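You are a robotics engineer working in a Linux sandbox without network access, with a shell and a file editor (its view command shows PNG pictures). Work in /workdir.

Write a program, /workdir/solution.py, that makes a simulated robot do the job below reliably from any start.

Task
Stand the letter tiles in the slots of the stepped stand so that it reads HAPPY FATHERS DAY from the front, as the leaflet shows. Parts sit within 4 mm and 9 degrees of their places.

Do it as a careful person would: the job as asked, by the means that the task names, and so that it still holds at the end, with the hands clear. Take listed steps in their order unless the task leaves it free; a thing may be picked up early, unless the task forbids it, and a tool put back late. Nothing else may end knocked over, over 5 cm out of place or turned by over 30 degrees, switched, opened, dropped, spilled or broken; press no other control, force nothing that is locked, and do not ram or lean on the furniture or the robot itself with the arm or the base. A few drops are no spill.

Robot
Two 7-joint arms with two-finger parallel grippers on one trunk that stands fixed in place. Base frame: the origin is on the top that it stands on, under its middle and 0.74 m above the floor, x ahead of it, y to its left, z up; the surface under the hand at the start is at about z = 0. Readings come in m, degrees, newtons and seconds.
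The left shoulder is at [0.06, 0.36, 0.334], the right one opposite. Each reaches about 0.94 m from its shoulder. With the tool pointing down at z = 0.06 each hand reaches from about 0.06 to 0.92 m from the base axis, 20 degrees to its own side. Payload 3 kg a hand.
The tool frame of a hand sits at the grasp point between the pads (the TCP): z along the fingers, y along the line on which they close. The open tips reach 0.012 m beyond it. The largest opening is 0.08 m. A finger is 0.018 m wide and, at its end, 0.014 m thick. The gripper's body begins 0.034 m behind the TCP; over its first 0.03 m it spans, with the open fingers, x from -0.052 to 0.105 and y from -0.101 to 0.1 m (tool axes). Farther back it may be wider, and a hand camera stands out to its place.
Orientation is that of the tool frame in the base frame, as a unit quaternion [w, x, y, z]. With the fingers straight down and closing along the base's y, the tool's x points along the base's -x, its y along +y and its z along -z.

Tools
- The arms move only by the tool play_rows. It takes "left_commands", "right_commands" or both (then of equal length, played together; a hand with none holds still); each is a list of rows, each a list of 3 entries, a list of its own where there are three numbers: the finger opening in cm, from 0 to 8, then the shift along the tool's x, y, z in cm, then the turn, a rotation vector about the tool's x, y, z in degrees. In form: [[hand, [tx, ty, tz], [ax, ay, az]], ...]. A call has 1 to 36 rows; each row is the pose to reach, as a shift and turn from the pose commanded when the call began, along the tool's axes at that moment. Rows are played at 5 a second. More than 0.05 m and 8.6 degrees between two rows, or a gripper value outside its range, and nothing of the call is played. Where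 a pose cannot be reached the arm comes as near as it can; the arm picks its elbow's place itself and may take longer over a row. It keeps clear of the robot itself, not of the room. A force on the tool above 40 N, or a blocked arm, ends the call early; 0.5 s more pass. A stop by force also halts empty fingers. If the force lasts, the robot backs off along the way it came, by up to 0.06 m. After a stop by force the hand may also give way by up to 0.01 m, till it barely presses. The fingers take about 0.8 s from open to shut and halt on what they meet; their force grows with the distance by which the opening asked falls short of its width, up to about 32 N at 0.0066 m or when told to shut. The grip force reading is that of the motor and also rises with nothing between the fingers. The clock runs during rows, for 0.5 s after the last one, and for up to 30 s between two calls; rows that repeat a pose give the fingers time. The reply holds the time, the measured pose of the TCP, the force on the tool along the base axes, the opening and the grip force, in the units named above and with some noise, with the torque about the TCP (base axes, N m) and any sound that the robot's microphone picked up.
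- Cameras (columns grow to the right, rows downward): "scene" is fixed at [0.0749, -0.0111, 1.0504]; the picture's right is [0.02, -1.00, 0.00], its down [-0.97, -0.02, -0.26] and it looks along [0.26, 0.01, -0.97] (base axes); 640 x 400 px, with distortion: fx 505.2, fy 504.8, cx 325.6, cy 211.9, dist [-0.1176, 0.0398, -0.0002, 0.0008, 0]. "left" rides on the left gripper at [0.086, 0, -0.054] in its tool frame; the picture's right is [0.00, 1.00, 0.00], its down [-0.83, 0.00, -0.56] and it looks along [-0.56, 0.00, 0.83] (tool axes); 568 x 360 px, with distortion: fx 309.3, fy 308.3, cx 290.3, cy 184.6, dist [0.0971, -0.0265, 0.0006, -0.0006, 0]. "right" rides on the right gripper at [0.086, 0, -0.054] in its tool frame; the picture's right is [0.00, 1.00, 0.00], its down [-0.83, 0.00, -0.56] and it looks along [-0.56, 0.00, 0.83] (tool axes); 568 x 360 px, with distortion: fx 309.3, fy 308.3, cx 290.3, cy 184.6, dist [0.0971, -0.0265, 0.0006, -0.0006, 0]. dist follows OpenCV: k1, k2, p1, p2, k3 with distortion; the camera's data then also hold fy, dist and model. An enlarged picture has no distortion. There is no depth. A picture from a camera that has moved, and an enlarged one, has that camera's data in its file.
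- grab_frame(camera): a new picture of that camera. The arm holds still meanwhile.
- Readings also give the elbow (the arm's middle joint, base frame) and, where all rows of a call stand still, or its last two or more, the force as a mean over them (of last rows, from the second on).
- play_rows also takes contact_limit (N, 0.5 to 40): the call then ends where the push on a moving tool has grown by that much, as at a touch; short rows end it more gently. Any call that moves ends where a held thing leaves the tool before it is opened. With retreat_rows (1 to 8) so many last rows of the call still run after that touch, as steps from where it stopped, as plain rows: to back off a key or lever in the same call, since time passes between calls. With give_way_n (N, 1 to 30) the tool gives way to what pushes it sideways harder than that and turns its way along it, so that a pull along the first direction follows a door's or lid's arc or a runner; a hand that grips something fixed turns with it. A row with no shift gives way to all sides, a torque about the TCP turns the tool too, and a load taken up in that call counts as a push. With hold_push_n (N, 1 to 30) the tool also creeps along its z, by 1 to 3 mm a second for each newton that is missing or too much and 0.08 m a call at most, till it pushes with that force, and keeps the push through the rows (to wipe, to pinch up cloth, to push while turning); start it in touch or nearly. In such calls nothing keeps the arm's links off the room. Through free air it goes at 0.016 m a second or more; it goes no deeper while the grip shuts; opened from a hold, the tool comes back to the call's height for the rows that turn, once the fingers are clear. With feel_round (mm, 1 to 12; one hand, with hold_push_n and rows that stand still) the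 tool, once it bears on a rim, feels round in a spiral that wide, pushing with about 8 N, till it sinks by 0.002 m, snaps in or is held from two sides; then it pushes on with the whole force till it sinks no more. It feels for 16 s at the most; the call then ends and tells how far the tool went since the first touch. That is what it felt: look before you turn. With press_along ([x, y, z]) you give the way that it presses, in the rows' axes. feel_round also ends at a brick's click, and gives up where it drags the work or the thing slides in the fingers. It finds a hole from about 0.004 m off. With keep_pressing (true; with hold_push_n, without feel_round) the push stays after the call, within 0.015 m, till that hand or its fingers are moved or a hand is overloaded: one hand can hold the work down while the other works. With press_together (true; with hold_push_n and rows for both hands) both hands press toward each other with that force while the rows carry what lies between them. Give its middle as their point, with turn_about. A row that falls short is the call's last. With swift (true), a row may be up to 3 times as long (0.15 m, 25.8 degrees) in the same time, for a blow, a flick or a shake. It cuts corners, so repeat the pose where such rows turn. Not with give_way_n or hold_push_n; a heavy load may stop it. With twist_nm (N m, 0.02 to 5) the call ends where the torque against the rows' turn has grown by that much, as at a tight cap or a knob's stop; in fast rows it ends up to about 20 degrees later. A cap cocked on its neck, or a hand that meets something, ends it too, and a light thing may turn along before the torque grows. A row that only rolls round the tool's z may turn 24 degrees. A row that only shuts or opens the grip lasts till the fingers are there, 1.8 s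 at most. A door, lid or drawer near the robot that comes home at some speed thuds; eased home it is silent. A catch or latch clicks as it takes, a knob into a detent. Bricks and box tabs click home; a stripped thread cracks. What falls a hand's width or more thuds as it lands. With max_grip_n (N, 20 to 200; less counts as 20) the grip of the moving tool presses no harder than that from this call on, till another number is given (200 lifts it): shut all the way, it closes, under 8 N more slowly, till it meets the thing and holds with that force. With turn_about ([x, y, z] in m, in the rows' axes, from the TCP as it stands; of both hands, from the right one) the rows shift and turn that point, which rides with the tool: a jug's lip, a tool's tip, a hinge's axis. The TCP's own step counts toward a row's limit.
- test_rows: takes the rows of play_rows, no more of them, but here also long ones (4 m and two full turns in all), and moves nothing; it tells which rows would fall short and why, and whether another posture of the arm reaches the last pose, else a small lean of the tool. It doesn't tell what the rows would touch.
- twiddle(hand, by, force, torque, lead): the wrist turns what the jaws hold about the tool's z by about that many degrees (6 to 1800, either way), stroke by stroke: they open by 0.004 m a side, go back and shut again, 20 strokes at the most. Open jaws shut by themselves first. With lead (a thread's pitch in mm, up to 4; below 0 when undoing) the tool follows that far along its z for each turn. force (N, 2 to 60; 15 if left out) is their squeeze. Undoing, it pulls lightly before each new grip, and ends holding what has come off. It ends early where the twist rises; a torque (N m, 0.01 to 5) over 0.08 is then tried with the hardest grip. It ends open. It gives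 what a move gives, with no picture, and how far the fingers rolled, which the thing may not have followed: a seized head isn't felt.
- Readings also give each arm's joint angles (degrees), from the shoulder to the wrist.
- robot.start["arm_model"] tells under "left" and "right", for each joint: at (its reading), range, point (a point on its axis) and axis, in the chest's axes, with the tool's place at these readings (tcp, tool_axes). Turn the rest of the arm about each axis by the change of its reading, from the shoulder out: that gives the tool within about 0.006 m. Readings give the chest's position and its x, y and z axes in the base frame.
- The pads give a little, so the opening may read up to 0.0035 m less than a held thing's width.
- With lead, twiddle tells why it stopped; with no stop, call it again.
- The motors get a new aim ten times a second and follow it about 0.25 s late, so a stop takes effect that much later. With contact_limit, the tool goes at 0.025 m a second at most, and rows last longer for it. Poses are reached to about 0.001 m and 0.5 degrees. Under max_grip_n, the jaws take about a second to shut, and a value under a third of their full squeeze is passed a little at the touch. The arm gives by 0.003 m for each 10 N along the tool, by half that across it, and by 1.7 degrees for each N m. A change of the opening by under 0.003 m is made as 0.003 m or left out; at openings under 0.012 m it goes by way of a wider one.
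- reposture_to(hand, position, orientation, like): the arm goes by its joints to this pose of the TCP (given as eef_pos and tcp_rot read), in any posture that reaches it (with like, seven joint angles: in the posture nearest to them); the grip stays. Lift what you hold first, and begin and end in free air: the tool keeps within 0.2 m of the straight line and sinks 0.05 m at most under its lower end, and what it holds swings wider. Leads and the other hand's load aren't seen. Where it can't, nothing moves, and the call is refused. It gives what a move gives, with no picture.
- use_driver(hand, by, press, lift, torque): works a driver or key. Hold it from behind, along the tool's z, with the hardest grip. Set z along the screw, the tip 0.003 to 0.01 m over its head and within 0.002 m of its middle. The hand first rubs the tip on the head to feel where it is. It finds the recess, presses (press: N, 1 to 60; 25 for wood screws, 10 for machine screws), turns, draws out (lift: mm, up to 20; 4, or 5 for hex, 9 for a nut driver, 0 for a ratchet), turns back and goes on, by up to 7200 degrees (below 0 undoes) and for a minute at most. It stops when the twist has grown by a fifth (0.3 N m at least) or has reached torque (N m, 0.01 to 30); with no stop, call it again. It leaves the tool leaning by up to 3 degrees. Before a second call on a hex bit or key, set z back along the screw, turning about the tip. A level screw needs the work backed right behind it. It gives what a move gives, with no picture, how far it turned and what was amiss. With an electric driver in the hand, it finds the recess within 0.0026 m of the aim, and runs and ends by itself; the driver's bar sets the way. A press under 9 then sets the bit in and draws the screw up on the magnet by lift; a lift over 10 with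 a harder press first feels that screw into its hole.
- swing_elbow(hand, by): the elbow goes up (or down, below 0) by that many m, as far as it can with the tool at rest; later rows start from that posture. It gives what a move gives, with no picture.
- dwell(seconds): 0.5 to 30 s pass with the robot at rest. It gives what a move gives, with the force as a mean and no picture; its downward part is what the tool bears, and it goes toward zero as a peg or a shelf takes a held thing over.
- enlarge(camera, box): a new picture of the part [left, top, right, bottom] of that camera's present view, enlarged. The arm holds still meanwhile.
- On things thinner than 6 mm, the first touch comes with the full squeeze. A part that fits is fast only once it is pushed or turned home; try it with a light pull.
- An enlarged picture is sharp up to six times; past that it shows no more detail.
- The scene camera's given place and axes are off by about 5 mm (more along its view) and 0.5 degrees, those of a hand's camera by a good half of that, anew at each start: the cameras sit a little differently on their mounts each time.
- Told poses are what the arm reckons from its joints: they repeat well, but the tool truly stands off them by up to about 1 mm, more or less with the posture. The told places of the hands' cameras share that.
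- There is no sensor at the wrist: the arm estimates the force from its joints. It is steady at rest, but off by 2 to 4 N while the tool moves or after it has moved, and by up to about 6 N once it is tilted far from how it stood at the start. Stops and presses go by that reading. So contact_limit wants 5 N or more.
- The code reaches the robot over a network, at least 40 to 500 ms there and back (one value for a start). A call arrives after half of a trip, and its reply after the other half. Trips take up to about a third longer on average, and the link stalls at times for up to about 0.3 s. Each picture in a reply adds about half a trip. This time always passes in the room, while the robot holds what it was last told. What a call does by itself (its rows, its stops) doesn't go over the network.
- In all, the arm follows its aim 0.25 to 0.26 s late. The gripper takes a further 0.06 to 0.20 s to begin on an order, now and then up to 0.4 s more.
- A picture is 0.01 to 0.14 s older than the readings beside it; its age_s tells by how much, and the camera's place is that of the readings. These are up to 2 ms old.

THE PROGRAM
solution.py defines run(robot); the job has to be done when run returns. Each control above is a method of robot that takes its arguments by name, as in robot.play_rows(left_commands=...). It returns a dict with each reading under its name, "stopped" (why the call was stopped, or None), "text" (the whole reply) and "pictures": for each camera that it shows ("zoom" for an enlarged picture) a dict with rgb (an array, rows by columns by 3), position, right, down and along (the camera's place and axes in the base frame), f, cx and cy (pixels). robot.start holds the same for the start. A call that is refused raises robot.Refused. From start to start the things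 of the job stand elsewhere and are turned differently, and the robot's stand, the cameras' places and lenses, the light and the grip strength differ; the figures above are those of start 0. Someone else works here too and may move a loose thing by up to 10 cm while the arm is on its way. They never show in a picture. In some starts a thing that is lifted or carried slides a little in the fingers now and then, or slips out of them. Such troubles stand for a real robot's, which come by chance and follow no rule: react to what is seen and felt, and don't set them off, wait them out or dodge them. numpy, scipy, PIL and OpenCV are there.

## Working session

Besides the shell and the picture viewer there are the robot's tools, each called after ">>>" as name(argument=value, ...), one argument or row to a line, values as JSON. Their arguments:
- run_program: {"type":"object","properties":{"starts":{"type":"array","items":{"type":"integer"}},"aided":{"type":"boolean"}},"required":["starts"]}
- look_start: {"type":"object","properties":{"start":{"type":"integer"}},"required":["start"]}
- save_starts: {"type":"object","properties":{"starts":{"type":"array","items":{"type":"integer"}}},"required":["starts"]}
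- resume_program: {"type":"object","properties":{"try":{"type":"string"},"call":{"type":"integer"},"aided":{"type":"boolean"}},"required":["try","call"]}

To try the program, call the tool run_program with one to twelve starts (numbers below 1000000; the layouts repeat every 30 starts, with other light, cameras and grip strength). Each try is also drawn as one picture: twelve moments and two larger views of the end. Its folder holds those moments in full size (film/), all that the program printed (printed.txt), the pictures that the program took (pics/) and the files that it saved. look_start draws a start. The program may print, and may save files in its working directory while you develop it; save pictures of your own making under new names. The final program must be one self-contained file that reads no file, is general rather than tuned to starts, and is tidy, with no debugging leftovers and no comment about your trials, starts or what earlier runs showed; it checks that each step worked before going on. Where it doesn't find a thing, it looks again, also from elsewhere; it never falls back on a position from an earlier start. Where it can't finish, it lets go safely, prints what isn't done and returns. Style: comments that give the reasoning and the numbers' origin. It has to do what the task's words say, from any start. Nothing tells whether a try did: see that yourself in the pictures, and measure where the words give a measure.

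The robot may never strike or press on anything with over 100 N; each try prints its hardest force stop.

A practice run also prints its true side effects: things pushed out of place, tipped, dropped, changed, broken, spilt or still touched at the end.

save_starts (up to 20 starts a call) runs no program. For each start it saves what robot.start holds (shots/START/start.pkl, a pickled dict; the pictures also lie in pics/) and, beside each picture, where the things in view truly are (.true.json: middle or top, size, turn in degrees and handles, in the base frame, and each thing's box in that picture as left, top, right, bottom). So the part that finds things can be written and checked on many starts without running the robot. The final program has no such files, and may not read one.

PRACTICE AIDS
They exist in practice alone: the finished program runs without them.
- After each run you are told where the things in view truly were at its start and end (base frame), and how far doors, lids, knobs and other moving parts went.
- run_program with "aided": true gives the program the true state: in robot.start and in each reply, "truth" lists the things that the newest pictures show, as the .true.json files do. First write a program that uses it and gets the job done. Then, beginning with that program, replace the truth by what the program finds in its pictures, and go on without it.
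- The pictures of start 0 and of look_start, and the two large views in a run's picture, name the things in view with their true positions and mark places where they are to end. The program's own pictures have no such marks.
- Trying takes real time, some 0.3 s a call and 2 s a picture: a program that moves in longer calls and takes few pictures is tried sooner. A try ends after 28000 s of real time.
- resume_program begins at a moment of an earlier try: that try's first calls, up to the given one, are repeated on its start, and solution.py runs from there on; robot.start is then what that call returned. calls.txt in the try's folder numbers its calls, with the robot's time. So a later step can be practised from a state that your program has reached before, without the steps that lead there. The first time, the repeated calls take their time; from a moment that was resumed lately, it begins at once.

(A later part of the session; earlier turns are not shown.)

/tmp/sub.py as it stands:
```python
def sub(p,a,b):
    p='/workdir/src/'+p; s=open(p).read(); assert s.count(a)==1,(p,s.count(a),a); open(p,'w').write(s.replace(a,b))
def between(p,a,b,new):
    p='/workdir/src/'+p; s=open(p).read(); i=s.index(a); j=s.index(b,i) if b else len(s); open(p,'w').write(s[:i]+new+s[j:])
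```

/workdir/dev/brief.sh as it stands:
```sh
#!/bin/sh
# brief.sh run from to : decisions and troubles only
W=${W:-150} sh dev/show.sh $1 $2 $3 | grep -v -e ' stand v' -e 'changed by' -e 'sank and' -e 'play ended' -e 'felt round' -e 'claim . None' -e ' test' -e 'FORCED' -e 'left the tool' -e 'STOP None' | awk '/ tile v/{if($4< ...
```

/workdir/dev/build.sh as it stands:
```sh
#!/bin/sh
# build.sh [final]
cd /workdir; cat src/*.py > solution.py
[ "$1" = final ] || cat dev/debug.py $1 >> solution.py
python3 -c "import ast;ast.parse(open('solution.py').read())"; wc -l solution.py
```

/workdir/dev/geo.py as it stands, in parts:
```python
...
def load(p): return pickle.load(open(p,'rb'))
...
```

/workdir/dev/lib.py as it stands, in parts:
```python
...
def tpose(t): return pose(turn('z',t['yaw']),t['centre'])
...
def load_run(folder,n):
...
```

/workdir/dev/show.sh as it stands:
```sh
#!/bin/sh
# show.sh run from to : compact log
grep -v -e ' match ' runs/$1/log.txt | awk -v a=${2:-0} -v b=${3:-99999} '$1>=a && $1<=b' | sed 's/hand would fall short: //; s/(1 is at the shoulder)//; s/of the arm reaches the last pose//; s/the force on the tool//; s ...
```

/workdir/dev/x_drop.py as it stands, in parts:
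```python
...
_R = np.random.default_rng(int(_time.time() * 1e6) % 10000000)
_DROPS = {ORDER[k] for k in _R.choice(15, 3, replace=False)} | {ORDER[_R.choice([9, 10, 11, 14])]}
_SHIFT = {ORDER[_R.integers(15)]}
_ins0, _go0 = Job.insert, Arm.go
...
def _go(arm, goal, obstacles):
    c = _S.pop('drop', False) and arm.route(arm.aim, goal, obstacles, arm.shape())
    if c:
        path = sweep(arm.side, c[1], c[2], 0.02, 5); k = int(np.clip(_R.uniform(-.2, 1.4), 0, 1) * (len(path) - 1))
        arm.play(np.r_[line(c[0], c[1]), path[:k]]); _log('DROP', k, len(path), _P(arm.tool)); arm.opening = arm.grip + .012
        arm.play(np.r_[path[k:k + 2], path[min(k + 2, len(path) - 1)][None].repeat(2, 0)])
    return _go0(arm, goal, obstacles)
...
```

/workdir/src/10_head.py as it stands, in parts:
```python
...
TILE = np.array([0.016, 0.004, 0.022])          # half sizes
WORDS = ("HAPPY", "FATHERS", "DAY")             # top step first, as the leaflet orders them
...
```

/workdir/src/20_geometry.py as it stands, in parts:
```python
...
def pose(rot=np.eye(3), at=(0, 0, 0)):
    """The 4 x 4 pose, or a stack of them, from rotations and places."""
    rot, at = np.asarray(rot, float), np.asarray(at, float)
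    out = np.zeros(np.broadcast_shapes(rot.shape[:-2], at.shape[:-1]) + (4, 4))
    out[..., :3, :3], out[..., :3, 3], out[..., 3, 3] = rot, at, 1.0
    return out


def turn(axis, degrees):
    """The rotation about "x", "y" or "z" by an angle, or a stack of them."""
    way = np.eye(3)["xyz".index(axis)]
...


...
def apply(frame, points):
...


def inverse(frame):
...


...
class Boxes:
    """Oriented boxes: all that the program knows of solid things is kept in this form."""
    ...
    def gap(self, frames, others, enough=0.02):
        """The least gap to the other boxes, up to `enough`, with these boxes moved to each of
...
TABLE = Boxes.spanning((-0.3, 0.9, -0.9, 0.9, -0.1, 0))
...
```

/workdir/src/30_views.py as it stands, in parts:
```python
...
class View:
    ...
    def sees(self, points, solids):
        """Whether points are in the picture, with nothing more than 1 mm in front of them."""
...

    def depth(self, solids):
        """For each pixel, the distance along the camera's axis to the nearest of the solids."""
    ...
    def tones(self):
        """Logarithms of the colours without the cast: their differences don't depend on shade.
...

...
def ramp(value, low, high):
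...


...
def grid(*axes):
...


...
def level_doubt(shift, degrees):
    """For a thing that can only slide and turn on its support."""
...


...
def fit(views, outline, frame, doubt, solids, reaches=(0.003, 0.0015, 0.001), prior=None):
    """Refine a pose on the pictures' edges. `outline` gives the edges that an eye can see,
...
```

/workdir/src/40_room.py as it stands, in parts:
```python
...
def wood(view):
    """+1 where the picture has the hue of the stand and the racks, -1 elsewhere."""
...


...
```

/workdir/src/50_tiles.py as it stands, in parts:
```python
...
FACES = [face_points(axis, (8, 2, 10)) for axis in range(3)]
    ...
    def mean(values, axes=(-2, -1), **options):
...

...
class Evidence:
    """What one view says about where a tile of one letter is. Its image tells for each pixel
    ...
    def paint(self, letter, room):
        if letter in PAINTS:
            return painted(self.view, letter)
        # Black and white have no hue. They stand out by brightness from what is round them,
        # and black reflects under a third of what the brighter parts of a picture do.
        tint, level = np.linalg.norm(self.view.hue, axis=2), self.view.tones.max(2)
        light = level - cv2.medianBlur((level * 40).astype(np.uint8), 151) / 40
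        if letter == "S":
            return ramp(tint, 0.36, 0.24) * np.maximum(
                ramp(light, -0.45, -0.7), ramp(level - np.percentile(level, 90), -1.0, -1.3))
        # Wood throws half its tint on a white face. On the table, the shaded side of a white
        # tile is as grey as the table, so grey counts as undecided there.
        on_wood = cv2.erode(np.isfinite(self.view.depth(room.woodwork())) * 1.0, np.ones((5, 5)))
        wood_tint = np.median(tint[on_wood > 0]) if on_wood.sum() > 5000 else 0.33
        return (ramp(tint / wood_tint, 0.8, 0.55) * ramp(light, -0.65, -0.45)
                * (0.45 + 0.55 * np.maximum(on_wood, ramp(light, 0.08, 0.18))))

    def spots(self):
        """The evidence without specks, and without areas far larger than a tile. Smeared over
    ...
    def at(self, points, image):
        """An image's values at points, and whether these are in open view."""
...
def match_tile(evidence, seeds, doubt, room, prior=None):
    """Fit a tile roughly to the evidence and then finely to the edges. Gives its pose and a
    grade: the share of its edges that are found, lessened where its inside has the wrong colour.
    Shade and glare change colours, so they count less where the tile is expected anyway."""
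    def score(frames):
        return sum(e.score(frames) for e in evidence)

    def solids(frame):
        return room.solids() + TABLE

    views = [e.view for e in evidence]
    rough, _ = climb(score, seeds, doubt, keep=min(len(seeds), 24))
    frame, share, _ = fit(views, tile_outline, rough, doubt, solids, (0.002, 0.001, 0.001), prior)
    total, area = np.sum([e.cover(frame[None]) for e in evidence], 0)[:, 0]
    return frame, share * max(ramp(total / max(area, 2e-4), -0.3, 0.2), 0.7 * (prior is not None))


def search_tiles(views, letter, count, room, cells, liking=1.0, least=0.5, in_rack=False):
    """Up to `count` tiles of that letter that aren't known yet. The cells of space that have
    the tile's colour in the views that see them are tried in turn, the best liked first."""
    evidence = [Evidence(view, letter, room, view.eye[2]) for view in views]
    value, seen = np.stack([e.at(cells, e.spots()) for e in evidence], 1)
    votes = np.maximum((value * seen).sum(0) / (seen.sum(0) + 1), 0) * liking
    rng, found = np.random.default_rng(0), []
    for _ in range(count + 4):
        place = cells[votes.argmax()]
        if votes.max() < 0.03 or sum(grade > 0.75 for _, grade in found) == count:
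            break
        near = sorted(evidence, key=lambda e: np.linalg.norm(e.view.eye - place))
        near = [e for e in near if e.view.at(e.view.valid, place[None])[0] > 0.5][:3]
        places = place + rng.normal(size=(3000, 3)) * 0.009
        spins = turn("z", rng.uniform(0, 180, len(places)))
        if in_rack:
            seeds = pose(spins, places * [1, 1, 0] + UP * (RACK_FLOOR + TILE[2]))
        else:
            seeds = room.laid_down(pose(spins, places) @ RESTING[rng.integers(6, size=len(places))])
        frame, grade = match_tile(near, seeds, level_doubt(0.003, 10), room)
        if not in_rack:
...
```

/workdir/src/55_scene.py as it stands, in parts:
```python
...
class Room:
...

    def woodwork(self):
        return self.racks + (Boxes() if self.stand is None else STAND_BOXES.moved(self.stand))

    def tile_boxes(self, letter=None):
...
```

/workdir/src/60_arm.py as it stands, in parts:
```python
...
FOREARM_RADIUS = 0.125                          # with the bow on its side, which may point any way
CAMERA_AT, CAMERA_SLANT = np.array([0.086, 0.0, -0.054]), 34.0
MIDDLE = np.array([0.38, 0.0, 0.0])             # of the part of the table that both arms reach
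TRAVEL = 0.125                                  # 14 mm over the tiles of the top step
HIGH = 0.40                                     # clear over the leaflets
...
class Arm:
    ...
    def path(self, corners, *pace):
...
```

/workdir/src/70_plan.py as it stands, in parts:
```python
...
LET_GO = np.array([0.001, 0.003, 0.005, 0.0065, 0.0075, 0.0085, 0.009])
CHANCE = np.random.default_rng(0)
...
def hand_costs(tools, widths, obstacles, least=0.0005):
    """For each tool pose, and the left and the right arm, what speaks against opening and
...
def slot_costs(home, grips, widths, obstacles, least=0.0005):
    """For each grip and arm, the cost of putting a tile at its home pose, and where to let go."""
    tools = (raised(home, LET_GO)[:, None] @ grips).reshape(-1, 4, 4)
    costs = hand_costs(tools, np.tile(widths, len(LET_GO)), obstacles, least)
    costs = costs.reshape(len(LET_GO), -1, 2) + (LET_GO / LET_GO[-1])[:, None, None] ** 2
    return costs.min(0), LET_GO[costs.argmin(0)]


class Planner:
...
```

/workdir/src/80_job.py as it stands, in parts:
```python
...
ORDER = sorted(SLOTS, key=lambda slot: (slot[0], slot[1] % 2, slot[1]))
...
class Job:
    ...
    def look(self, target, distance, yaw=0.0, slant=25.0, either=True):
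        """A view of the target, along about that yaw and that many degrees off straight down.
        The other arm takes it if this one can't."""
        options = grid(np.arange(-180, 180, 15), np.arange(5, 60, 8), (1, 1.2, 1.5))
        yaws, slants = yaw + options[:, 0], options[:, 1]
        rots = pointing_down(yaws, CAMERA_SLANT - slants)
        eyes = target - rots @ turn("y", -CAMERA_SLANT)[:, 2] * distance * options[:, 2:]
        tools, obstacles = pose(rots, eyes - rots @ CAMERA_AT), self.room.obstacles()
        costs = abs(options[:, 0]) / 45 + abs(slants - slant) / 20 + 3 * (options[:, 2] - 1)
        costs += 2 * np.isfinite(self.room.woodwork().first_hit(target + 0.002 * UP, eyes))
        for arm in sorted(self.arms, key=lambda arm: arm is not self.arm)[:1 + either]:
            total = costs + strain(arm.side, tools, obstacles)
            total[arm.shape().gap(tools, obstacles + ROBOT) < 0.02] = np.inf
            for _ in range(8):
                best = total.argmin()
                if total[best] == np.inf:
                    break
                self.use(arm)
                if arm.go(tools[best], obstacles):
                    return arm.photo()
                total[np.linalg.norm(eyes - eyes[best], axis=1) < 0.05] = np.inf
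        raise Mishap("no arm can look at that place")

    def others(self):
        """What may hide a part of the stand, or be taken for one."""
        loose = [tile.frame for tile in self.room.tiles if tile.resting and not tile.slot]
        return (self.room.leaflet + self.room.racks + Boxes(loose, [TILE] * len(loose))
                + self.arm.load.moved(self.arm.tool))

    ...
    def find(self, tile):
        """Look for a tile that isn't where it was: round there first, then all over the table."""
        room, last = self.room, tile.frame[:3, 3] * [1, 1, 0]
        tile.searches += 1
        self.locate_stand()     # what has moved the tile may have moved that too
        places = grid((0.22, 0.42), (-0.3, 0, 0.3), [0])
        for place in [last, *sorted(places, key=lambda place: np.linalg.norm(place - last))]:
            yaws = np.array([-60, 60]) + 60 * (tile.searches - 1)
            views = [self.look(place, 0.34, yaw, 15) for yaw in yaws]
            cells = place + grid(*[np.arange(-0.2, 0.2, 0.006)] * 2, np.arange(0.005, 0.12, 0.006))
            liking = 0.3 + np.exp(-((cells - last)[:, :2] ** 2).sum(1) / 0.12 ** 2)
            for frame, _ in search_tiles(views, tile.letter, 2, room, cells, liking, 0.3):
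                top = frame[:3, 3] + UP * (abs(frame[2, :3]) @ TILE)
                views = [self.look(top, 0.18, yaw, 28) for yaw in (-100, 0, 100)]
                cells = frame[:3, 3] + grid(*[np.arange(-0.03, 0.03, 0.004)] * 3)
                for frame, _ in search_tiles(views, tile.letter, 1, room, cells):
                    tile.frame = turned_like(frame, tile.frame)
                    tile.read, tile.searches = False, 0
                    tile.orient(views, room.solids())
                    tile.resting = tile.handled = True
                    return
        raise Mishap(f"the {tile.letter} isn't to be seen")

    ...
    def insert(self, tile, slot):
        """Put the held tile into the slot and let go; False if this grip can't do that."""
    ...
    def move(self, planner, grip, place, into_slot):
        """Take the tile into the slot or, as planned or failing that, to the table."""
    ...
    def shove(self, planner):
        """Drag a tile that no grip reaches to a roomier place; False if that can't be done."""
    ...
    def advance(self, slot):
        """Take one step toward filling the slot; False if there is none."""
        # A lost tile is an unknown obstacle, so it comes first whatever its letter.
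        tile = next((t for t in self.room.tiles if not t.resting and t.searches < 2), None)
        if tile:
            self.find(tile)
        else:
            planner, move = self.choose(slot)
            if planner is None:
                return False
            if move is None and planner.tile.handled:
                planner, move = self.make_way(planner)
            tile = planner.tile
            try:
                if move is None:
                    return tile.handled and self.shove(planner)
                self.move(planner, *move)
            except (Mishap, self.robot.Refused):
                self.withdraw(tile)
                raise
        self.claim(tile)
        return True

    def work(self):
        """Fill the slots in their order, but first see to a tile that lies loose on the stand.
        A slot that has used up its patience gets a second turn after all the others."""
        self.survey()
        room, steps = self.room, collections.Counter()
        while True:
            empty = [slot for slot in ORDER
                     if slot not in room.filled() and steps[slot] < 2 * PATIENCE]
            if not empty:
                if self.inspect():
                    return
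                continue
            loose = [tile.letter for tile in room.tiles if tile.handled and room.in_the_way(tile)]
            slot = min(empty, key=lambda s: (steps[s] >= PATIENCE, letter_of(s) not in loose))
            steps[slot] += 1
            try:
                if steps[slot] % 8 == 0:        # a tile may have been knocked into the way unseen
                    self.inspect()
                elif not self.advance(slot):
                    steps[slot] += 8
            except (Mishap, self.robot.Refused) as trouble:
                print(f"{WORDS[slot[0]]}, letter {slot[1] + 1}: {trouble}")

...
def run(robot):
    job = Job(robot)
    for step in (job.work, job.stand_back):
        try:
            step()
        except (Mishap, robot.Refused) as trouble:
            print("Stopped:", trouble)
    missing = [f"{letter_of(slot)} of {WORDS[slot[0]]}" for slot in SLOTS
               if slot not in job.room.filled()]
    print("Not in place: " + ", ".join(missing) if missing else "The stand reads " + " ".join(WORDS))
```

```bash
cd /workdir && cat > dev/short.sh <<'E'
#!/bin/sh
sh dev/brief.sh $1 ${2:-90} ${3:-99999} | grep -v -e 'claim' -e release -e '^ *[0-9]* search' | cut -c1-130 | awk '{ if ($0 ~ / slot$/) {printf "%s %s%s %s %s %s/%s%s;", $1,$2,$3,$4,$(NF-6),$(NF-4),$(NF-3),substr($(NF-2),1,1); s=1} else { if(s) print ""; s=0; print} }'; echo
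E
for s in 130 134 136; do echo == $s; sh dev/short.sh 023_start$s; done
```

```text
== 130
102 (0,0) H read x/0f;144 (0,2) P 0] x/10f;187 (0,4) Y 0] x/0b;
 213 DROP 12 19 [340 63 167] z[0 0 -10] y[1 -10 0]
 214 MISHAP the tile left the fingers
 266 FOUND Y [340 64 72] z[0 0 10] y[10 1 0] True err [0 1 0] tilt 0/0
266 (0,4) Y read x/0f;311 (0,1) A 0] x/0b;360 (0,3) P read y/0b;418 (0,3) P read y/1b;450 (1,0) F 0] x/20f;486 (1,2) T read x/10f;522 (1,4) E read x/0f;
 542 DROP 0 12 [418 -239 167] z[0 0 -10] y[0 10 0]
 544 MISHAP the tile left the fingers
 596 FOUND E [386 -219 17] z[10 0 0] y[0 0 10] False err [0 0 -1] tilt 89/90
 596 (1, 4) E [386 -219 17] z[10 0 0] y[0 0 10] left z 10 blind g1179 [180 -87 4] z[5 9 0] y[0 0 10]
 670 (1, 4) E [180 -87 4] z[5 9 0] y[0 0 10] right x 30 blind g167 [180 -87 22] z[0 0 10] y[0 10 0]
744 (1,4) E 0] x/0b;
 788 (1, 4) E [342 -31 61] z[0 0 -10] y[10 2 0] read left x 1 front g287 [180 -87 22] z[0 0 -10] y[-9 5 0]
 857 (1, 4) E [180 -87 22] z[0 0 -10] y[-9 5 0] read right y 45 blind g661 [180 -7 16] z[0 -10 0] y[10 0 0]
 921 INSPECT True
 938 (1, 4) E [180 -6 16] z[0 -10 0] y[10 0 0] read left y 30 blind g811 [160 73 22] z[0 0 10] y[-9 -5 0]
1011 (1,4) E read x/0f;1065 (1,6) S 0] x/0b;1111 (1,1) A read y/10b;
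 1135 DROP 19 20 [323 67 175] z[0 2 -10] y[10 2 0]
 1136 MISHAP the tile left the fingers
 1200 FOUND A [230 150 4] z[-7 -8 0] y[0 0 10] False err [0 0 0] tilt 90/90
 1227 (1, 1) A [230 150 4] z[-7 -8 0] y[0 0 10] right z 10 blind g1114 [180 -7 4] z[5 -9 0] y[0 0 10]
 1288 (1, 1) A [180 -8 4] z[5 -9 0] y[0 0 10] left x 30 blind g167 [160 73 22] z[0 0 10] y[5 -9 0]
1361 (1,1) A 0] y/10b;
 1416 (1, 1) A [323 88 61] z[0 0 -10] y[10 2 0] read left y 10 blind g695 [180 -87 22] z[0 0 -10] y[9 5 0]
 1451 (1, 1) A [179 -86 22] z[0 0 -10] y[9 5 0] read left y 60 blind g745 [180 -7 16] z[0 10 0] y[-10 0 0]
 1524 INSPECT True
1541 (1,1) A read y/30b;
 1576 tile v121 0.56 [0.9 -1.6 -1.3] [0.2 0.3 0.1]
1603 (1,3) H 0] y/0b;1643 (1,5) R read y/0b;1684 (2,0) D read x/10f;1733 (2,2) Y read x/0f;
 1751 SHIFT [-27.2 -17.2 0 ] [0 0 -4.7]
1787 (2,1) A read x/0f;
 1808 DROP 11 12 [294 18 173] z[0 0 -10] y[-1 10 0]
 1809 MISHAP the tile left the fingers
 1864 FOUND A [301 3 26] z[0 10 0] y[0 0 10] False err [0 2 0] tilt 90/90
 1864 none (2, 1) [301 3 26] z[0 10 0] y[0 0 10]
 1864 MAKE_WAY Y
 1980 FOUND A [301 2 26] z[0 10 0] y[0 0 10] False err [0 0 0] tilt 90/90
 1980 none (2, 1) [301 2 26] z[0 10 0] y[0 0 10]
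 2013 MAKE_WAY D
 2019 tile v157 0.60 [-3.2 0.2 0 ] [0 0 5.6]
 2105 FOUND A [301 4 25] z[0 10 0] y[0 0 10] False err [0 0 -1] tilt 90/90
 2135 (2, 1) A [301 4 25] z[0 10 0] y[0 0 10] right z 11 blind g1174 [180 -7 4] z[5 -9 0] y[0 0 10]
2200 (2,0) D read x/10b;
 2208 tile v169 0.60 [0.4 1.2 0 ] [0 0 0.2]
 2235 tile v171 0.60 [0.5 0 0 ] [0.1 -0.1 0 ]
 2241 tile v172 0.67 [0 -0.1 -0.3] [-0.4 0.5 0.1]
2266 (2,2) Y read x/10f;
 2303 (2, 1) A [180 -7 4] z[5 -9 0] y[0 0 10] left x 10 blind g211 [180 -7 4] z[0 -10 0] y[0 0 10]
 2356 (2, 1) A [179 -6 4] z[0 -10 0] y[0 0 10] left x 30 blind g167 [180 -87 22] z[0 0 10] y[5 -9 0]
 2432 INSPECT True
2432 (2,1) A 0] x/10f;
 2449 MISHAP the A needs another grip
 2469 (2, 1) A [179 -87 22] z[0 0 -10] y[5 -9 0] read right y 45 blind g526 [180 -87 16] z[-5 -9 0] y[-9 5 0]
 2543 (2, 1) A [180 -86 16] z[-5 -9 0] y[-9 5 0] read left z 0 front g947 [180 -87 16] z[0 10 0] y[10 0 0]
 2572 MISHAP the tile left the fingers
 2633 FOUND A [191 -64 4] z[10 0 0] y[0 0 10] False err [-1 0 0] tilt 90/90
 2633 (2, 1) A [191 -64 4] z[10 0 0] y[0 0 10] left x 0 blind g133 [180 -87 4] z[5 9 0] y[0 0 10]
 2684 tile v197 0.65 [-0.1 -1.1 -0.2] [-0.2 0.1 0.1]
 2712 (2, 1) A [180 -86 4] z[5 9 0] y[0 0 10] right x 30 blind g167 [500 -307 22] z[0 0 10] y[0 -10 0]
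2788 (2,1) A 0] x/0b;
 2851 INSPECT True

== 134
102 (0,0) H 0] x/0f;143 (0,2) P 0] x/10f;185 (0,4) Y 0] x/10f;
 209 DROP 19 20 [405 -56 168] z[-2 0 -10] y[-1 10 0]
 210 MISHAP the tile left the fingers
 253 FOUND Y [431 -70 82] z[10 -1 0] y[0 0 -10] True err [0 0 0] tilt 90/90
 276 (0, 4) Y [431 -70 82] z[10 -1 0] y[0 0 -10] read left x 0 front g67 [160 -130 4] z[10 0 0] y[0 0 -10]
316 (0,4) Y read x/30b;385 (0,4) Y read x/10f;449 (0,1) A 0] x/0b;
 474 DROP 13 17 [368 115 173] z[0 0 -10] y[1 -10 0]
 475 MISHAP the tile left the fingers
 534 FOUND A [374 104 72] z[0 0 10] y[10 1 0] True err [0 0 0] tilt 0/0
534 (0,1) A read x/0f;
 560 SHIFT [64.2 -1.8 0 ] [0 0 -0.3]
580 (0,3) P read y/0b;628 (1,0) F 0] x/10f;663 (1,2) T read x/0f;701 (1,4) E read x/0f;735 (1,6) S 0] x/0b;
 746 tile v71 0.66 [-0.6 0.4 0 ] [0 0 0.2]
786 (1,1) A read y/10b;836 (1,3) H read y/0b;
 858 DROP 13 14 [358 22 168] z[0 0 -10] y[-10 -1 0]
 860 MISHAP the tile left the fingers
 905 FOUND H [354 -15 72] z[0 0 10] y[10 -1 0] True err [0 0 0] tilt 0/0
928 (1,3) H read y/10b;969 (1,5) R read y/0b;
 994 DROP 20 21 [366 -57 167] z[0 0 -10] y[-10 -1 0]
 995 MISHAP the tile left the fingers
 1046 FOUND R [342 -169 12] z[0 -9 4] y[0 4 9] False err [0 -1 0] tilt 68/112
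 1067 (1, 5) R [342 -169 12] z[0 -9 4] y[0 4 9] left x 38 blind g262 [160 -130 22] z[0 0 10] y[10 0 0]
1133 (1,5) R 0] y/0b;
 1174 (1, 5) R [367 -77 61] z[0 0 -10] y[10 1 0] read left y 1 blind g683 [160 -130 22] z[0 0 -10] y[5 -9 0]
 1240 (1, 5) R [160 -130 22] z[0 0 -10] y[5 -9 0] read right y 45 blind g729 [200 10 16] z[0 -10 0] y[-10 0 0]
1314 (1,5) R read y/45b;1376 (2,0) D read x/0f;1424 (2,2) Y read x/0f;1473 (2,1) A read x/10f;
 1519 INSPECT True

== 136
109 (0,0) H read x/10f;153 (0,2) P 0] x/0b;209 (0,4) Y 0] y/10b;249 (0,1) A 0] x/0b;307 (0,3) P read y/20b;344 (1,0) F 0] x/0f;
 370 DROP 11 17 [344 -64 174] z[0 0 -10] y[5 8 0]
 372 MISHAP the tile left the fingers
 425 FOUND F [296 36 26] z[9 3 0] y[0 0 10] False err [-1 1 0] tilt 90/90
 452 (1, 0) F [296 36 26] z[9 3 0] y[0 0 10] right z 10 blind g1178 [540 -355 4] z[0 -10 0] y[0 0 10]
 501 (1, 0) F [540 -356 4] z[0 -10 0] y[0 0 10] right x 30 blind g167 [540 -355 22] z[0 0 10] y[0 -10 0]
560 (1,0) F 0] x/10f;615 (1,2) T read x/0f;
 636 DROP 0 14 [333 -288 168] z[0 0 -10] y[0 10 0]
 637 MISHAP the tile left the fingers
 688 FOUND T [348 -296 18] z[2 -10 0] y[0 0 -10] True err [-2 0 0] tilt 90/90
 709 (1, 2) T [348 -296 18] z[2 -10 0] y[0 0 -10] read left x 10 front g13 [380 -175 4] z[9 -5 0] y[0 0 -10]
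770 (1,2) T read x/30b;833 (1,4) E read x/0f;872 (1,6) S 0] x/10b;929 (1,1) A read y/0b;
 951 DROP 11 19 [351 -138 174] z[0 0 -10] y[9 -5 0]
 953 MISHAP the tile left the fingers
```

```bash
cd /workdir && cat > /tmp/slant.py <<'E'
exec(open('/workdir/dev/lib.py').read())
import re
rows=[]
for F in sorted(glob.glob('runs/02[23]_*')+glob.glob('runs/018_*')):
    L=open(F+'/log.txt').read().split('\n'); seen=set()
    for l in L:
        m=re.search(r'stand v(\d+) ([\d.]+)',l)
        if not m or m[1] in seen: continue
        seen.add(m[1]); d=pickle.load(open(f'{F}/v{int(m[1]):03d}.pkl','rb'))
        if not len(d['load']) or d['tool'][2,3]>0.3: continue
        al=np.array(d['pic']['along']); t=d['tool']@d['load'][0]
        rows.append((np.degrees(np.arccos(-al[2])),float(m[2]),t[2,3],F[5:],int(m[1])))
A=np.array([r[:3] for r in rows])
for lo in range(0,100,8):
  for nm,s in(('high',A[:,2]>.135),('near',A[:,2]<=.135)):
    k=(A[:,0]>=lo)&(A[:,0]<lo+8)&s
    if k.any(): print(lo,nm,k.sum(),'ok',(A[k,1]>=.65).sum(),'min %.2f med %.2f'%(A[k,1].min(),np.median(A[k,1])))
print([ (round(r[0]),r[1],round(r[2],3),r[3],r[4]) for r in rows if r[1]<.65 and r[2]>.135 and r[0]<90])
E
python3 /tmp/slant.py; cat > /tmp/v2.py <<'E'
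exec(open('/workdir/dev/lib.py').read())
F='runs/023_start135'
T=pose(turn('z',-52),(.403,.162,.022))
for n in (151,152,153,154,155):
    v,r=load_run(F,n)
    T=[pickle.load(open(F+'/v151_fit.pkl','rb'))][0] if 0 else T
    tr=[t for t in v.d['truth'] if 'tile' in t['name'] and np.linalg.norm(np.array(t['centre'])-T[:3,3])<.01]
    T=tpose(tr[0]) if tr else T
    tint=np.linalg.norm(v.hue,axis=2); level=v.tones.max(2); light=level-cv2.medianBlur((level*40).astype(np.uint8),151)/40
    on_wood=cv2.erode(np.isfinite(v.depth(r.woodwork()))*1.0,np.ones((5,5))); wt=np.median(tint[on_wood>0])
    eye=apply(inverse(T),v.eye[None])[0]; out=[]
    for ax,face in enumerate(FACES):
        P=apply(T,face*np.where(np.arange(3)==ax,np.sign(eye),1)); s=v.sees(P,r.solids())
        if s.sum()>4 and abs(eye[ax])>TILE[ax]+.02: out.append('ax%d n%d tint %.2f light %.2f wood %.1f'%(ax,s.sum(),np.median(v.at(tint,P)[s]),np.median(v.at(light,P)[s]),v.at(on_wood,P)[s].mean()))
    print(n,'wt %.2f'%wt,out, 'share %.2f'%fit([v],tile_outline,T,level_doubt(.002,3),lambda f:r.solids()+TABLE,(.002,.001,.001))[1])
E
python3 /tmp/v2.py
```

```text
0 high 5 ok 5 min 0.97 med 1.00
0 near 5 ok 5 min 0.91 med 0.96
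8 high 39 ok 38 min 0.06 med 0.98
8 near 23 ok 23 min 0.88 med 0.96
16 high 19 ok 19 min 0.84 med 0.97
16 near 7 ok 7 min 0.84 med 0.91
24 high 73 ok 73 min 0.83 med 0.97
24 near 63 ok 63 min 0.70 med 0.94
32 high 155 ok 153 min 0.17 med 0.95
32 near 132 ok 131 min 0.25 med 0.91
40 high 45 ok 43 min 0.16 med 0.93
40 near 35 ok 34 min 0.63 med 0.91
48 high 22 ok 22 min 0.79 med 0.92
48 near 10 ok 9 min 0.60 med 0.85
56 high 1 ok 1 min 0.94 med 0.94
56 near 1 ok 1 min 0.86 med 0.86
64 high 1 ok 1 min 0.67 med 0.67
64 near 1 ok 1 min 0.89 med 0.89
72 high 5 ok 4 min 0.59 med 0.87
72 near 3 ok 2 min 0.57 med 0.74
80 high 1 ok 1 min 0.73 med 0.73
80 near 2 ok 1 min 0.64 med 0.67
88 high 9 ok 1 min 0.45 med 0.50
88 near 1 ok 1 min 0.66 med 0.66
[(79, 0.59, np.float64(0.147), '018_start37', 57), (14, 0.06, np.float64(0.147), '023_start123', 36), (45, 0.16, np.float64(0.147), '023_start128', 93), (34, 0.17, np.float64(0.148), '023_start130', 138), (34, 0.56, np.float64(0.147), '023_start134', 50), (44, 0.24, np.float64(0.146), '023_start135', 226)]
151 wt 0.32 ['ax0 n20 tint 0.05 light -0.22 wood 0.0', 'ax2 n16 tint 0.01 light 0.19 wood 0.0'] share 0.96
152 wt 0.32 ['ax0 n20 tint 0.09 light -0.52 wood 0.0', 'ax2 n16 tint 0.03 light 0.03 wood 0.0'] share 0.93
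153 wt 0.33 ['ax0 n20 tint 0.06 light -0.06 wood 0.0', 'ax1 n80 tint 0.09 light 0.03 wood 0.0', 'ax2 n16 tint 0.03 light 0.31 wood 0.4'] share 0.88
154 wt 0.35 ['ax0 n20 tint 0.09 light -0.15 wood 0.0', 'ax1 n71 tint 0.12 light -0.88 wood 0.0', 'ax2 n16 tint 0.09 light -0.16 wood 0.0'] share 0.85
155 wt 0.35 ['ax0 n20 tint 0.10 light -0.42 wood 0.0', 'ax1 n74 tint 0.10 light -0.77 wood 0.0', 'ax2 n16 tint 0.05 light -0.01 wood 0.2'] share 0.83
```

```bash
cd /workdir && cat > /tmp/e1.py <<'E'
import sys; sys.path.insert(0,'/tmp')
from sub import *
T='src/50_tiles.py'; J='src/80_job.py'; P='src/70_plan.py'; S='src/55_scene.py'
sub(T,'''        # Wood throws half its tint on a white face. On the table, the shaded side of a white
        # tile is as grey as the table, so grey counts as undecided there.''','''        # Wood throws half its tint on a white face. In shade a white face is as grey as the
        # table or darker, so grey counts as undecided, unless it is bright or hides wood.''')
sub(T,'''        return (ramp(tint / wood_tint, 0.8, 0.55) * ramp(light, -0.65, -0.45)
                * (0.45 + 0.55 * np.maximum(on_wood, ramp(light, 0.08, 0.18))))''','''        white = np.maximum(on_wood * ramp(light, -0.65, -0.45), ramp(light, 0.08, 0.18))
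        return ramp(tint / wood_tint, 0.8, 0.55) * (0.47 + 0.53 * white)''')
sub(T,'''    return frame, share * max(ramp(total / max(area, 2e-4), -0.3, 0.2), 0.7 * (prior is not None))''',
'''    colour = ramp(total / max(area, 2e-4), -0.3, 0.2 if evidence[0].letter != "D" else 0.0)
    return frame, share * (colour * room.admits(frame) if prior is None else max(colour, 0.7))''')
sub(T,'''    evidence = [Evidence(view, letter, room, view.eye[2]) for view in views]
    value, seen = np.stack([e.at(cells, e.spots()) for e in evidence], 1)''','''    if not views:
        return []
    evidence = [Evidence(view, letter, room, view.eye[2]) for view in views]
    value, seen = np.stack([e.at(cells, e.spots() * e.view.valid) for e in evidence], 1)''')
sub(T,"place[None])[0] > 0.5][:3]","place[None])[0] > 0][:3]")
sub(S,'''    def woodwork(self):''','''    def admits(self, frame):
        """Whether a tile could be at that pose: not in the table, nor in a known tile."""
        return Boxes(pose(), TILE - 0.003).gap(frame[None], self.tile_boxes() + TABLE)[0] > 0

    def woodwork(self):''')
sub(P,'''    costs = hand_costs(tools, np.tile(widths, len(LET_GO)), obstacles, least)
''','''    costs = hand_costs(tools, np.tile(widths, len(LET_GO)), obstacles, least)
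    # The camera has to see the stand, which it doesn't once it looks nearly level.
    slant = np.degrees(np.arcsin(np.clip(tools[:, 2, :3] @ CAMERA_AXIS, -1, 1))) + 90
    costs += np.where(slant < 85, 2 * ramp(slant, 65, 85), np.inf)[:, None]
''')
sub('src/60_arm.py','''CAMERA_AT, CAMERA_SLANT = np.array([0.086, 0.0, -0.054]), 34.0
''','''CAMERA_AT, CAMERA_SLANT = np.array([0.086, 0.0, -0.054]), 34.0
CAMERA_AXIS = turn("y", -CAMERA_SLANT)[:, 2]
''')
sub(J,'''rots @ turn("y", -CAMERA_SLANT)[:, 2] * distance''','''rots @ CAMERA_AXIS * distance''')
sub(J,'''    def others(self):''','''    def look_round(self, target, distance, yaws, slant):
        """Views from several sides, as many as can be had. The sides differ by chance from one
        time to the next, so that a second look tells something new."""
        views = []
        for yaw in np.array(yaws) + CHANCE.uniform(-30, 30):
            with contextlib.suppress(Mishap):
                views.append(self.look(target, distance, yaw, slant))
        return views

    def others(self):''')
sub(J,'''            yaws = np.array([-60, 60]) + 60 * (tile.searches - 1)
            views = [self.look(place, 0.34, yaw, 15) for yaw in yaws]
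''','''            views = self.look_round(place, 0.34, (-60, 60), 15)
''')
sub(J,'''                views = [self.look(top, 0.18, yaw, 28) for yaw in (-100, 0, 100)]
''','''                views = self.look_round(top, 0.18, (-100, 0, 100), 28)
''')
sub(J,'''                for frame, _ in search_tiles(views, tile.letter, 1, room, cells):''','''                least = 0.65 if tile.searches == 1 else 0.5     # a tile in the open gets 0.85
                for frame, _ in search_tiles(views, tile.letter, 1, room, cells, least=least):''')
sub(J,'''                if move is None:
                    return tile.handled and self.shove(planner)
                self.move(planner, *move)
            except (Mishap, self.robot.Refused):''','''                if move is None:
                    # If it can't be dragged either, it may be that its pose is mistaken.
                    done, tile.resting = tile.handled and self.shove(planner), False
                    return done
                self.move(planner, *move)
            except Exception:''')
sub(J,'''            except (Mishap, self.robot.Refused) as trouble:
                print(f"{WORDS''','''            except Exception as trouble:        # whatever it was, the next step looks anew
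                print(f"{WORDS''')
sub(J,'''        except (Mishap, robot.Refused) as trouble:
            print("Stopped:", trouble)''','''        except Exception as trouble:
            print("Stopped:", trouble)''')
E
python3 /tmp/e1.py; cat dev/t_drop.py; cat dev/t_ev.py | head -40
```

```text
# my own box model: where do dropped tiles come to rest, and can the planner reach them?
from t_plan import *
import mujoco
def box(f,h,extra=''):
    x,y,z,w=Rotation.from_matrix(f[:3,:3]).as_quat()
    return '<geom type="box" pos="%f %f %f" quat="%f %f %f %f" size="%f %f %f" %s/>'%(*f[:3,3],w,x,y,z,*h,extra)
def drop(room,frame,vel,rng):
    s=room.solids()
    xml='<mujoco><option timestep="0.001"/><default><geom friction="0.6"/></default><worldbody><geom type="plane" size="2 2 .1"/>'+''.join(box(f,h) for f,h in zip(s.frames,s.halves))+'<body><freejoint/>'+box(np.eye(4),TILE,'density="700"')+'</body></worldbody></mujoco>'
    m=mujoco.MjModel.from_xml_string(xml); d=mujoco.MjData(m)
    x,y,z,w=Rotation.from_matrix(frame[:3,:3]).as_quat(); d.qpos[:]=[*frame[:3,3],w,x,y,z]; d.qvel[:3]=vel; d.qvel[3:]=rng.normal(size=3)*2
    mujoco.mj_step(m,d,2000); w,x,y,z=d.qpos[3:]
    return pose(Rotation.from_quat([x,y,z,w]).as_matrix(),d.qpos[:3].copy())
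def case(seed):
    rng=np.random.default_rng(seed); room=truth_room(seed%30); n=rng.integers(15)
    for slot in ORDER[:n+1]:
        t=[t for t in room.tiles if t.letter==letter_of(slot) and not t.slot][0]
        if slot!=ORDER[n]: t.frame=room.stand@seat(slot); t.slot=slot
    a,b=t.frame,room.stand@seat(slot); u=np.clip(rng.uniform(-.15,1.3),0,1)
    f=a@nudge(u*step_of(inverse(a)@b)); f[2,3]=.147; way=(b-a)[:3,3]*[1,1,0]
    t.resting=False; t.frame=drop(room,f,way/np.linalg.norm(way)*.18*(0<u<1),rng); t.resting=t.handled=True
    return room,t,slot
if __name__=='__main__':
  for seed in range(int(sys.argv[1]),int(sys.argv[2])):
    room,t,slot=case(seed); t0=time.time(); pl=Planner(room,t,slot); m=pl.moves(True)
    tilt=np.degrees(np.arccos(abs(t.frame[2,:3]).max()))
    out='%d %s z%.0f %s tilt%.0f'%(seed,slot,t.frame[2,3]*1000,'xyz'[abs(t.frame[2,:3]).argmax()],tilt)
    if m: out+=' move %.1f %s n%d'%(m[0][0],desc(m[0][2]),len({(a[1],a[2]) for a in m}))
    else:
        out+=' NONE'
        for k in range(5):
            sh=pl.shoves()
            if not sh: out+=' STUCK'; break
            t.frame=room.laid_down(np.array([squared(sh[0][2]@inverse(sh[0][1])@t.frame)]*2))[1]
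            out+=' %.0f'%(1000*difference(sh[0][1],sh[0][2])[0]); m=pl.moves(True)
            if m: out+=' ok'; break
        else: out+=' STUCK'
    print(out,'t%.0f'%(time.time()-t0),flush=True)
"""picture + evidence for logged fits: t_ev.py RUN:letter:n ..."""
import sys; sys.path.insert(0,'/workdir/dev')
from lib import *
ims=[]
for a in sys.argv[1:]:
    F,c,n=a.split(':'); v,r=load_run('runs/'+F,int(n)); t=min(r.tiles,key=lambda t:difference(t.frame,v.fit)[0]+(t.letter!=c)); t.resting=False
    e=Evidence(v,c,r,np.linalg.norm(v.eye-v.fit[:3,3])); tot,area=e.cover(v.fit[None])
    f,share,tr=fit([v],tile_outline,v.fit,level_doubt(.003,5),lambda f:r.solids()+TABLE,(.001,))
    h=v.at(v.hue,apply(v.fit,CORNERS*TILE*.5)).round(2)
    print(a,'cover %.2f share %.2f'%(tot[0]/area[0],share),'hue',np.median(h,0),'tones',np.median(v.at(v.tones,apply(v.fit,CORNERS*TILE*.5)),0),'cast',v.camera.cast)
    ims.append(crop(v,v.fit,[Boxes(v.fit,TILE)],k=3,half=.05)); rgb=v.rgb; v.rgb=np.dstack([(e.image+1)*127]*3); ims.append(crop(v,v.fit,[],k=3,half=.05))
sheet(ims,'/tmp/o.png',6,200)Traceback (most recent call last):
  File "/tmp/e1.py", line 4, in <module>
    sub(T,'''        # Wood throws half its tint on a white face. On the table, the shaded side of a white
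    ~~~^^^^^^^^^^^^^^^^^^^^^^^^^^^^^^^^^^^^^^^^^^^^^^^^^^^^^^^^^^^^^^^^^^^^^^^^^^^^^^^^^^^^^^^^^^^^^^^^^^^
            # tile is as grey as the table, so grey counts as undecided there.''','''        # Wood throws half its tint on a white face. In shade a white face is as grey as the
            ^^^^^^^^^^^^^^^^^^^^^^^^^^^^^^^^^^^^^^^^^^^^^^^^^^^^^^^^^^^^^^^^^^^^^^^^^^^^^^^^^^^^^^^^^^^^^^^^^^^^^^^^^^^^^^^^^^^^^^^^^^^^^^^^^^^^^^^^^^^^^^^^^^^^^^^^^^^^^^^^^^^^^
            # table or darker, so grey counts as undecided, unless it is bright or hides wood.''')
            ^^^^^^^^^^^^^^^^^^^^^^^^^^^^^^^^^^^^^^^^^^^^^^^^^^^^^^^^^^^^^^^^^^^^^^^^^^^^^^^^^^^^^^
  File "/tmp/sub.py", line 2, in sub
    p='/workdir/src/'+p; s=open(p).read(); assert s.count(a)==1,(p,s.count(a),a); open(p,'w').write(s.replace(a,b))
                           ~~~~^^^
FileNotFoundError: [Errno 2] No such file or directory: '/workdir/src/src/50_tiles.py'
```

```bash
cd /workdir && sed -i "s#'src/#'#g" /tmp/e1.py && python3 /tmp/e1.py && cat > /tmp/v3.py <<'E'
exec(open('/workdir/dev/lib.py').read())
F='runs/023_start135'
for ns,least in(((151,152),.3),((153,154,155),.3),((156,157,158),.3)):
    vs=[load_run(F,n)[0] for n in ns]; r=load_run(F,ns[0])[1]; last=np.array([.405,.173,0])
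    if len(ns)==2:
        cells=last+grid(*[np.arange(-.2,.2,.006)]*2,np.arange(.005,.12,.006)); lk=.3+np.exp(-((cells-last)[:,:2]**2).sum(1)/.12**2)
    else: cells=(np.array([.403,.162,.022]) if ns[0]==153 else np.array([.371,.028,.072]))+grid(*[np.arange(-.03,.03,.004)]*3); lk=1
    print(ns,[(round(g,2),(f[:3,3]*1000).round()) for f,g in search_tiles(vs,'D',2 if len(ns)==2 else 1,r,cells,lk,least)])
E
python3 /tmp/v3.py; (cd dev; timeout 500 python3 t_drop.py 0 14)
```

```text
(151, 152) [(np.float64(0.95), array([403., 162.,  22.])), (np.float64(0.49), array([421., 331.,  75.]))]
(153, 154, 155) [(np.float64(0.76), array([403., 162.,  22.]))]
(156, 157, 158) []
1232
0 (2, 0) z20 z tilt34 move 4.1 x45f n14 t10
1 (1, 4) z72 z tilt0 move 1.2 x0f n172 t10
2 (2, 0) z22 z tilt0 move 9.5 y180b n39 t10
3 (2, 0) z22 z tilt0 move 1.2 x0f n38 t11
4 (1, 3) z26 y tilt0 move 7.3 x80f n11 t10
5 (1, 3) z72 z tilt0 move 1.8 y0b n137 t10
6 (1, 2) z44 z tilt0 move 1.5 x9f n64 t11
7 (2, 1) z44 z tiltnan move 2.9 x9f n14 t10
8 (1, 3) z54 y tilt0 NONE 45 ok t16
9 (1, 2) z4 y tilt0 move 5.1 z90f n55 t10
10 (1, 5) z18 y tiltnan move 7.2 z90f n41 t11
11 (0, 4) z4 y tiltnan NONE 70 ok t16
12 (1, 1) z26 y tilt0 move 7.4 x100f n28 t11
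13 (2, 2) z4 y tilt0 move 6.4 x90f n49 t11/workdir/dev/t_drop.py:26: RuntimeWarning: invalid value encountered in arccos
  tilt=np.degrees(np.arccos(abs(t.frame[2,:3]).max()))
```

```bash
cd /workdir && python3 - <<'E'
s=open('dev/x_drop.py').read()
s=s.replace("_DROPS = {ORDER[k] for k in _R.choice(15, 3, replace=False)} | {ORDER[_R.choice([9, 10, 11, 14])]}","_DROPS = [(1, 6)] * 2 + [(2, 0)] * 3")
s=s.replace("_SHIFT = {ORDER[_R.integers(15)]}","_SHIFT = set()").replace("_R.uniform(-.2, 1.4)","_R.uniform(-.05, 1.1)")
open('dev/x_ds.py','w').write(s)
E
sh dev/build.sh dev/x_ds.py
```

```text
1978 solution.py
```

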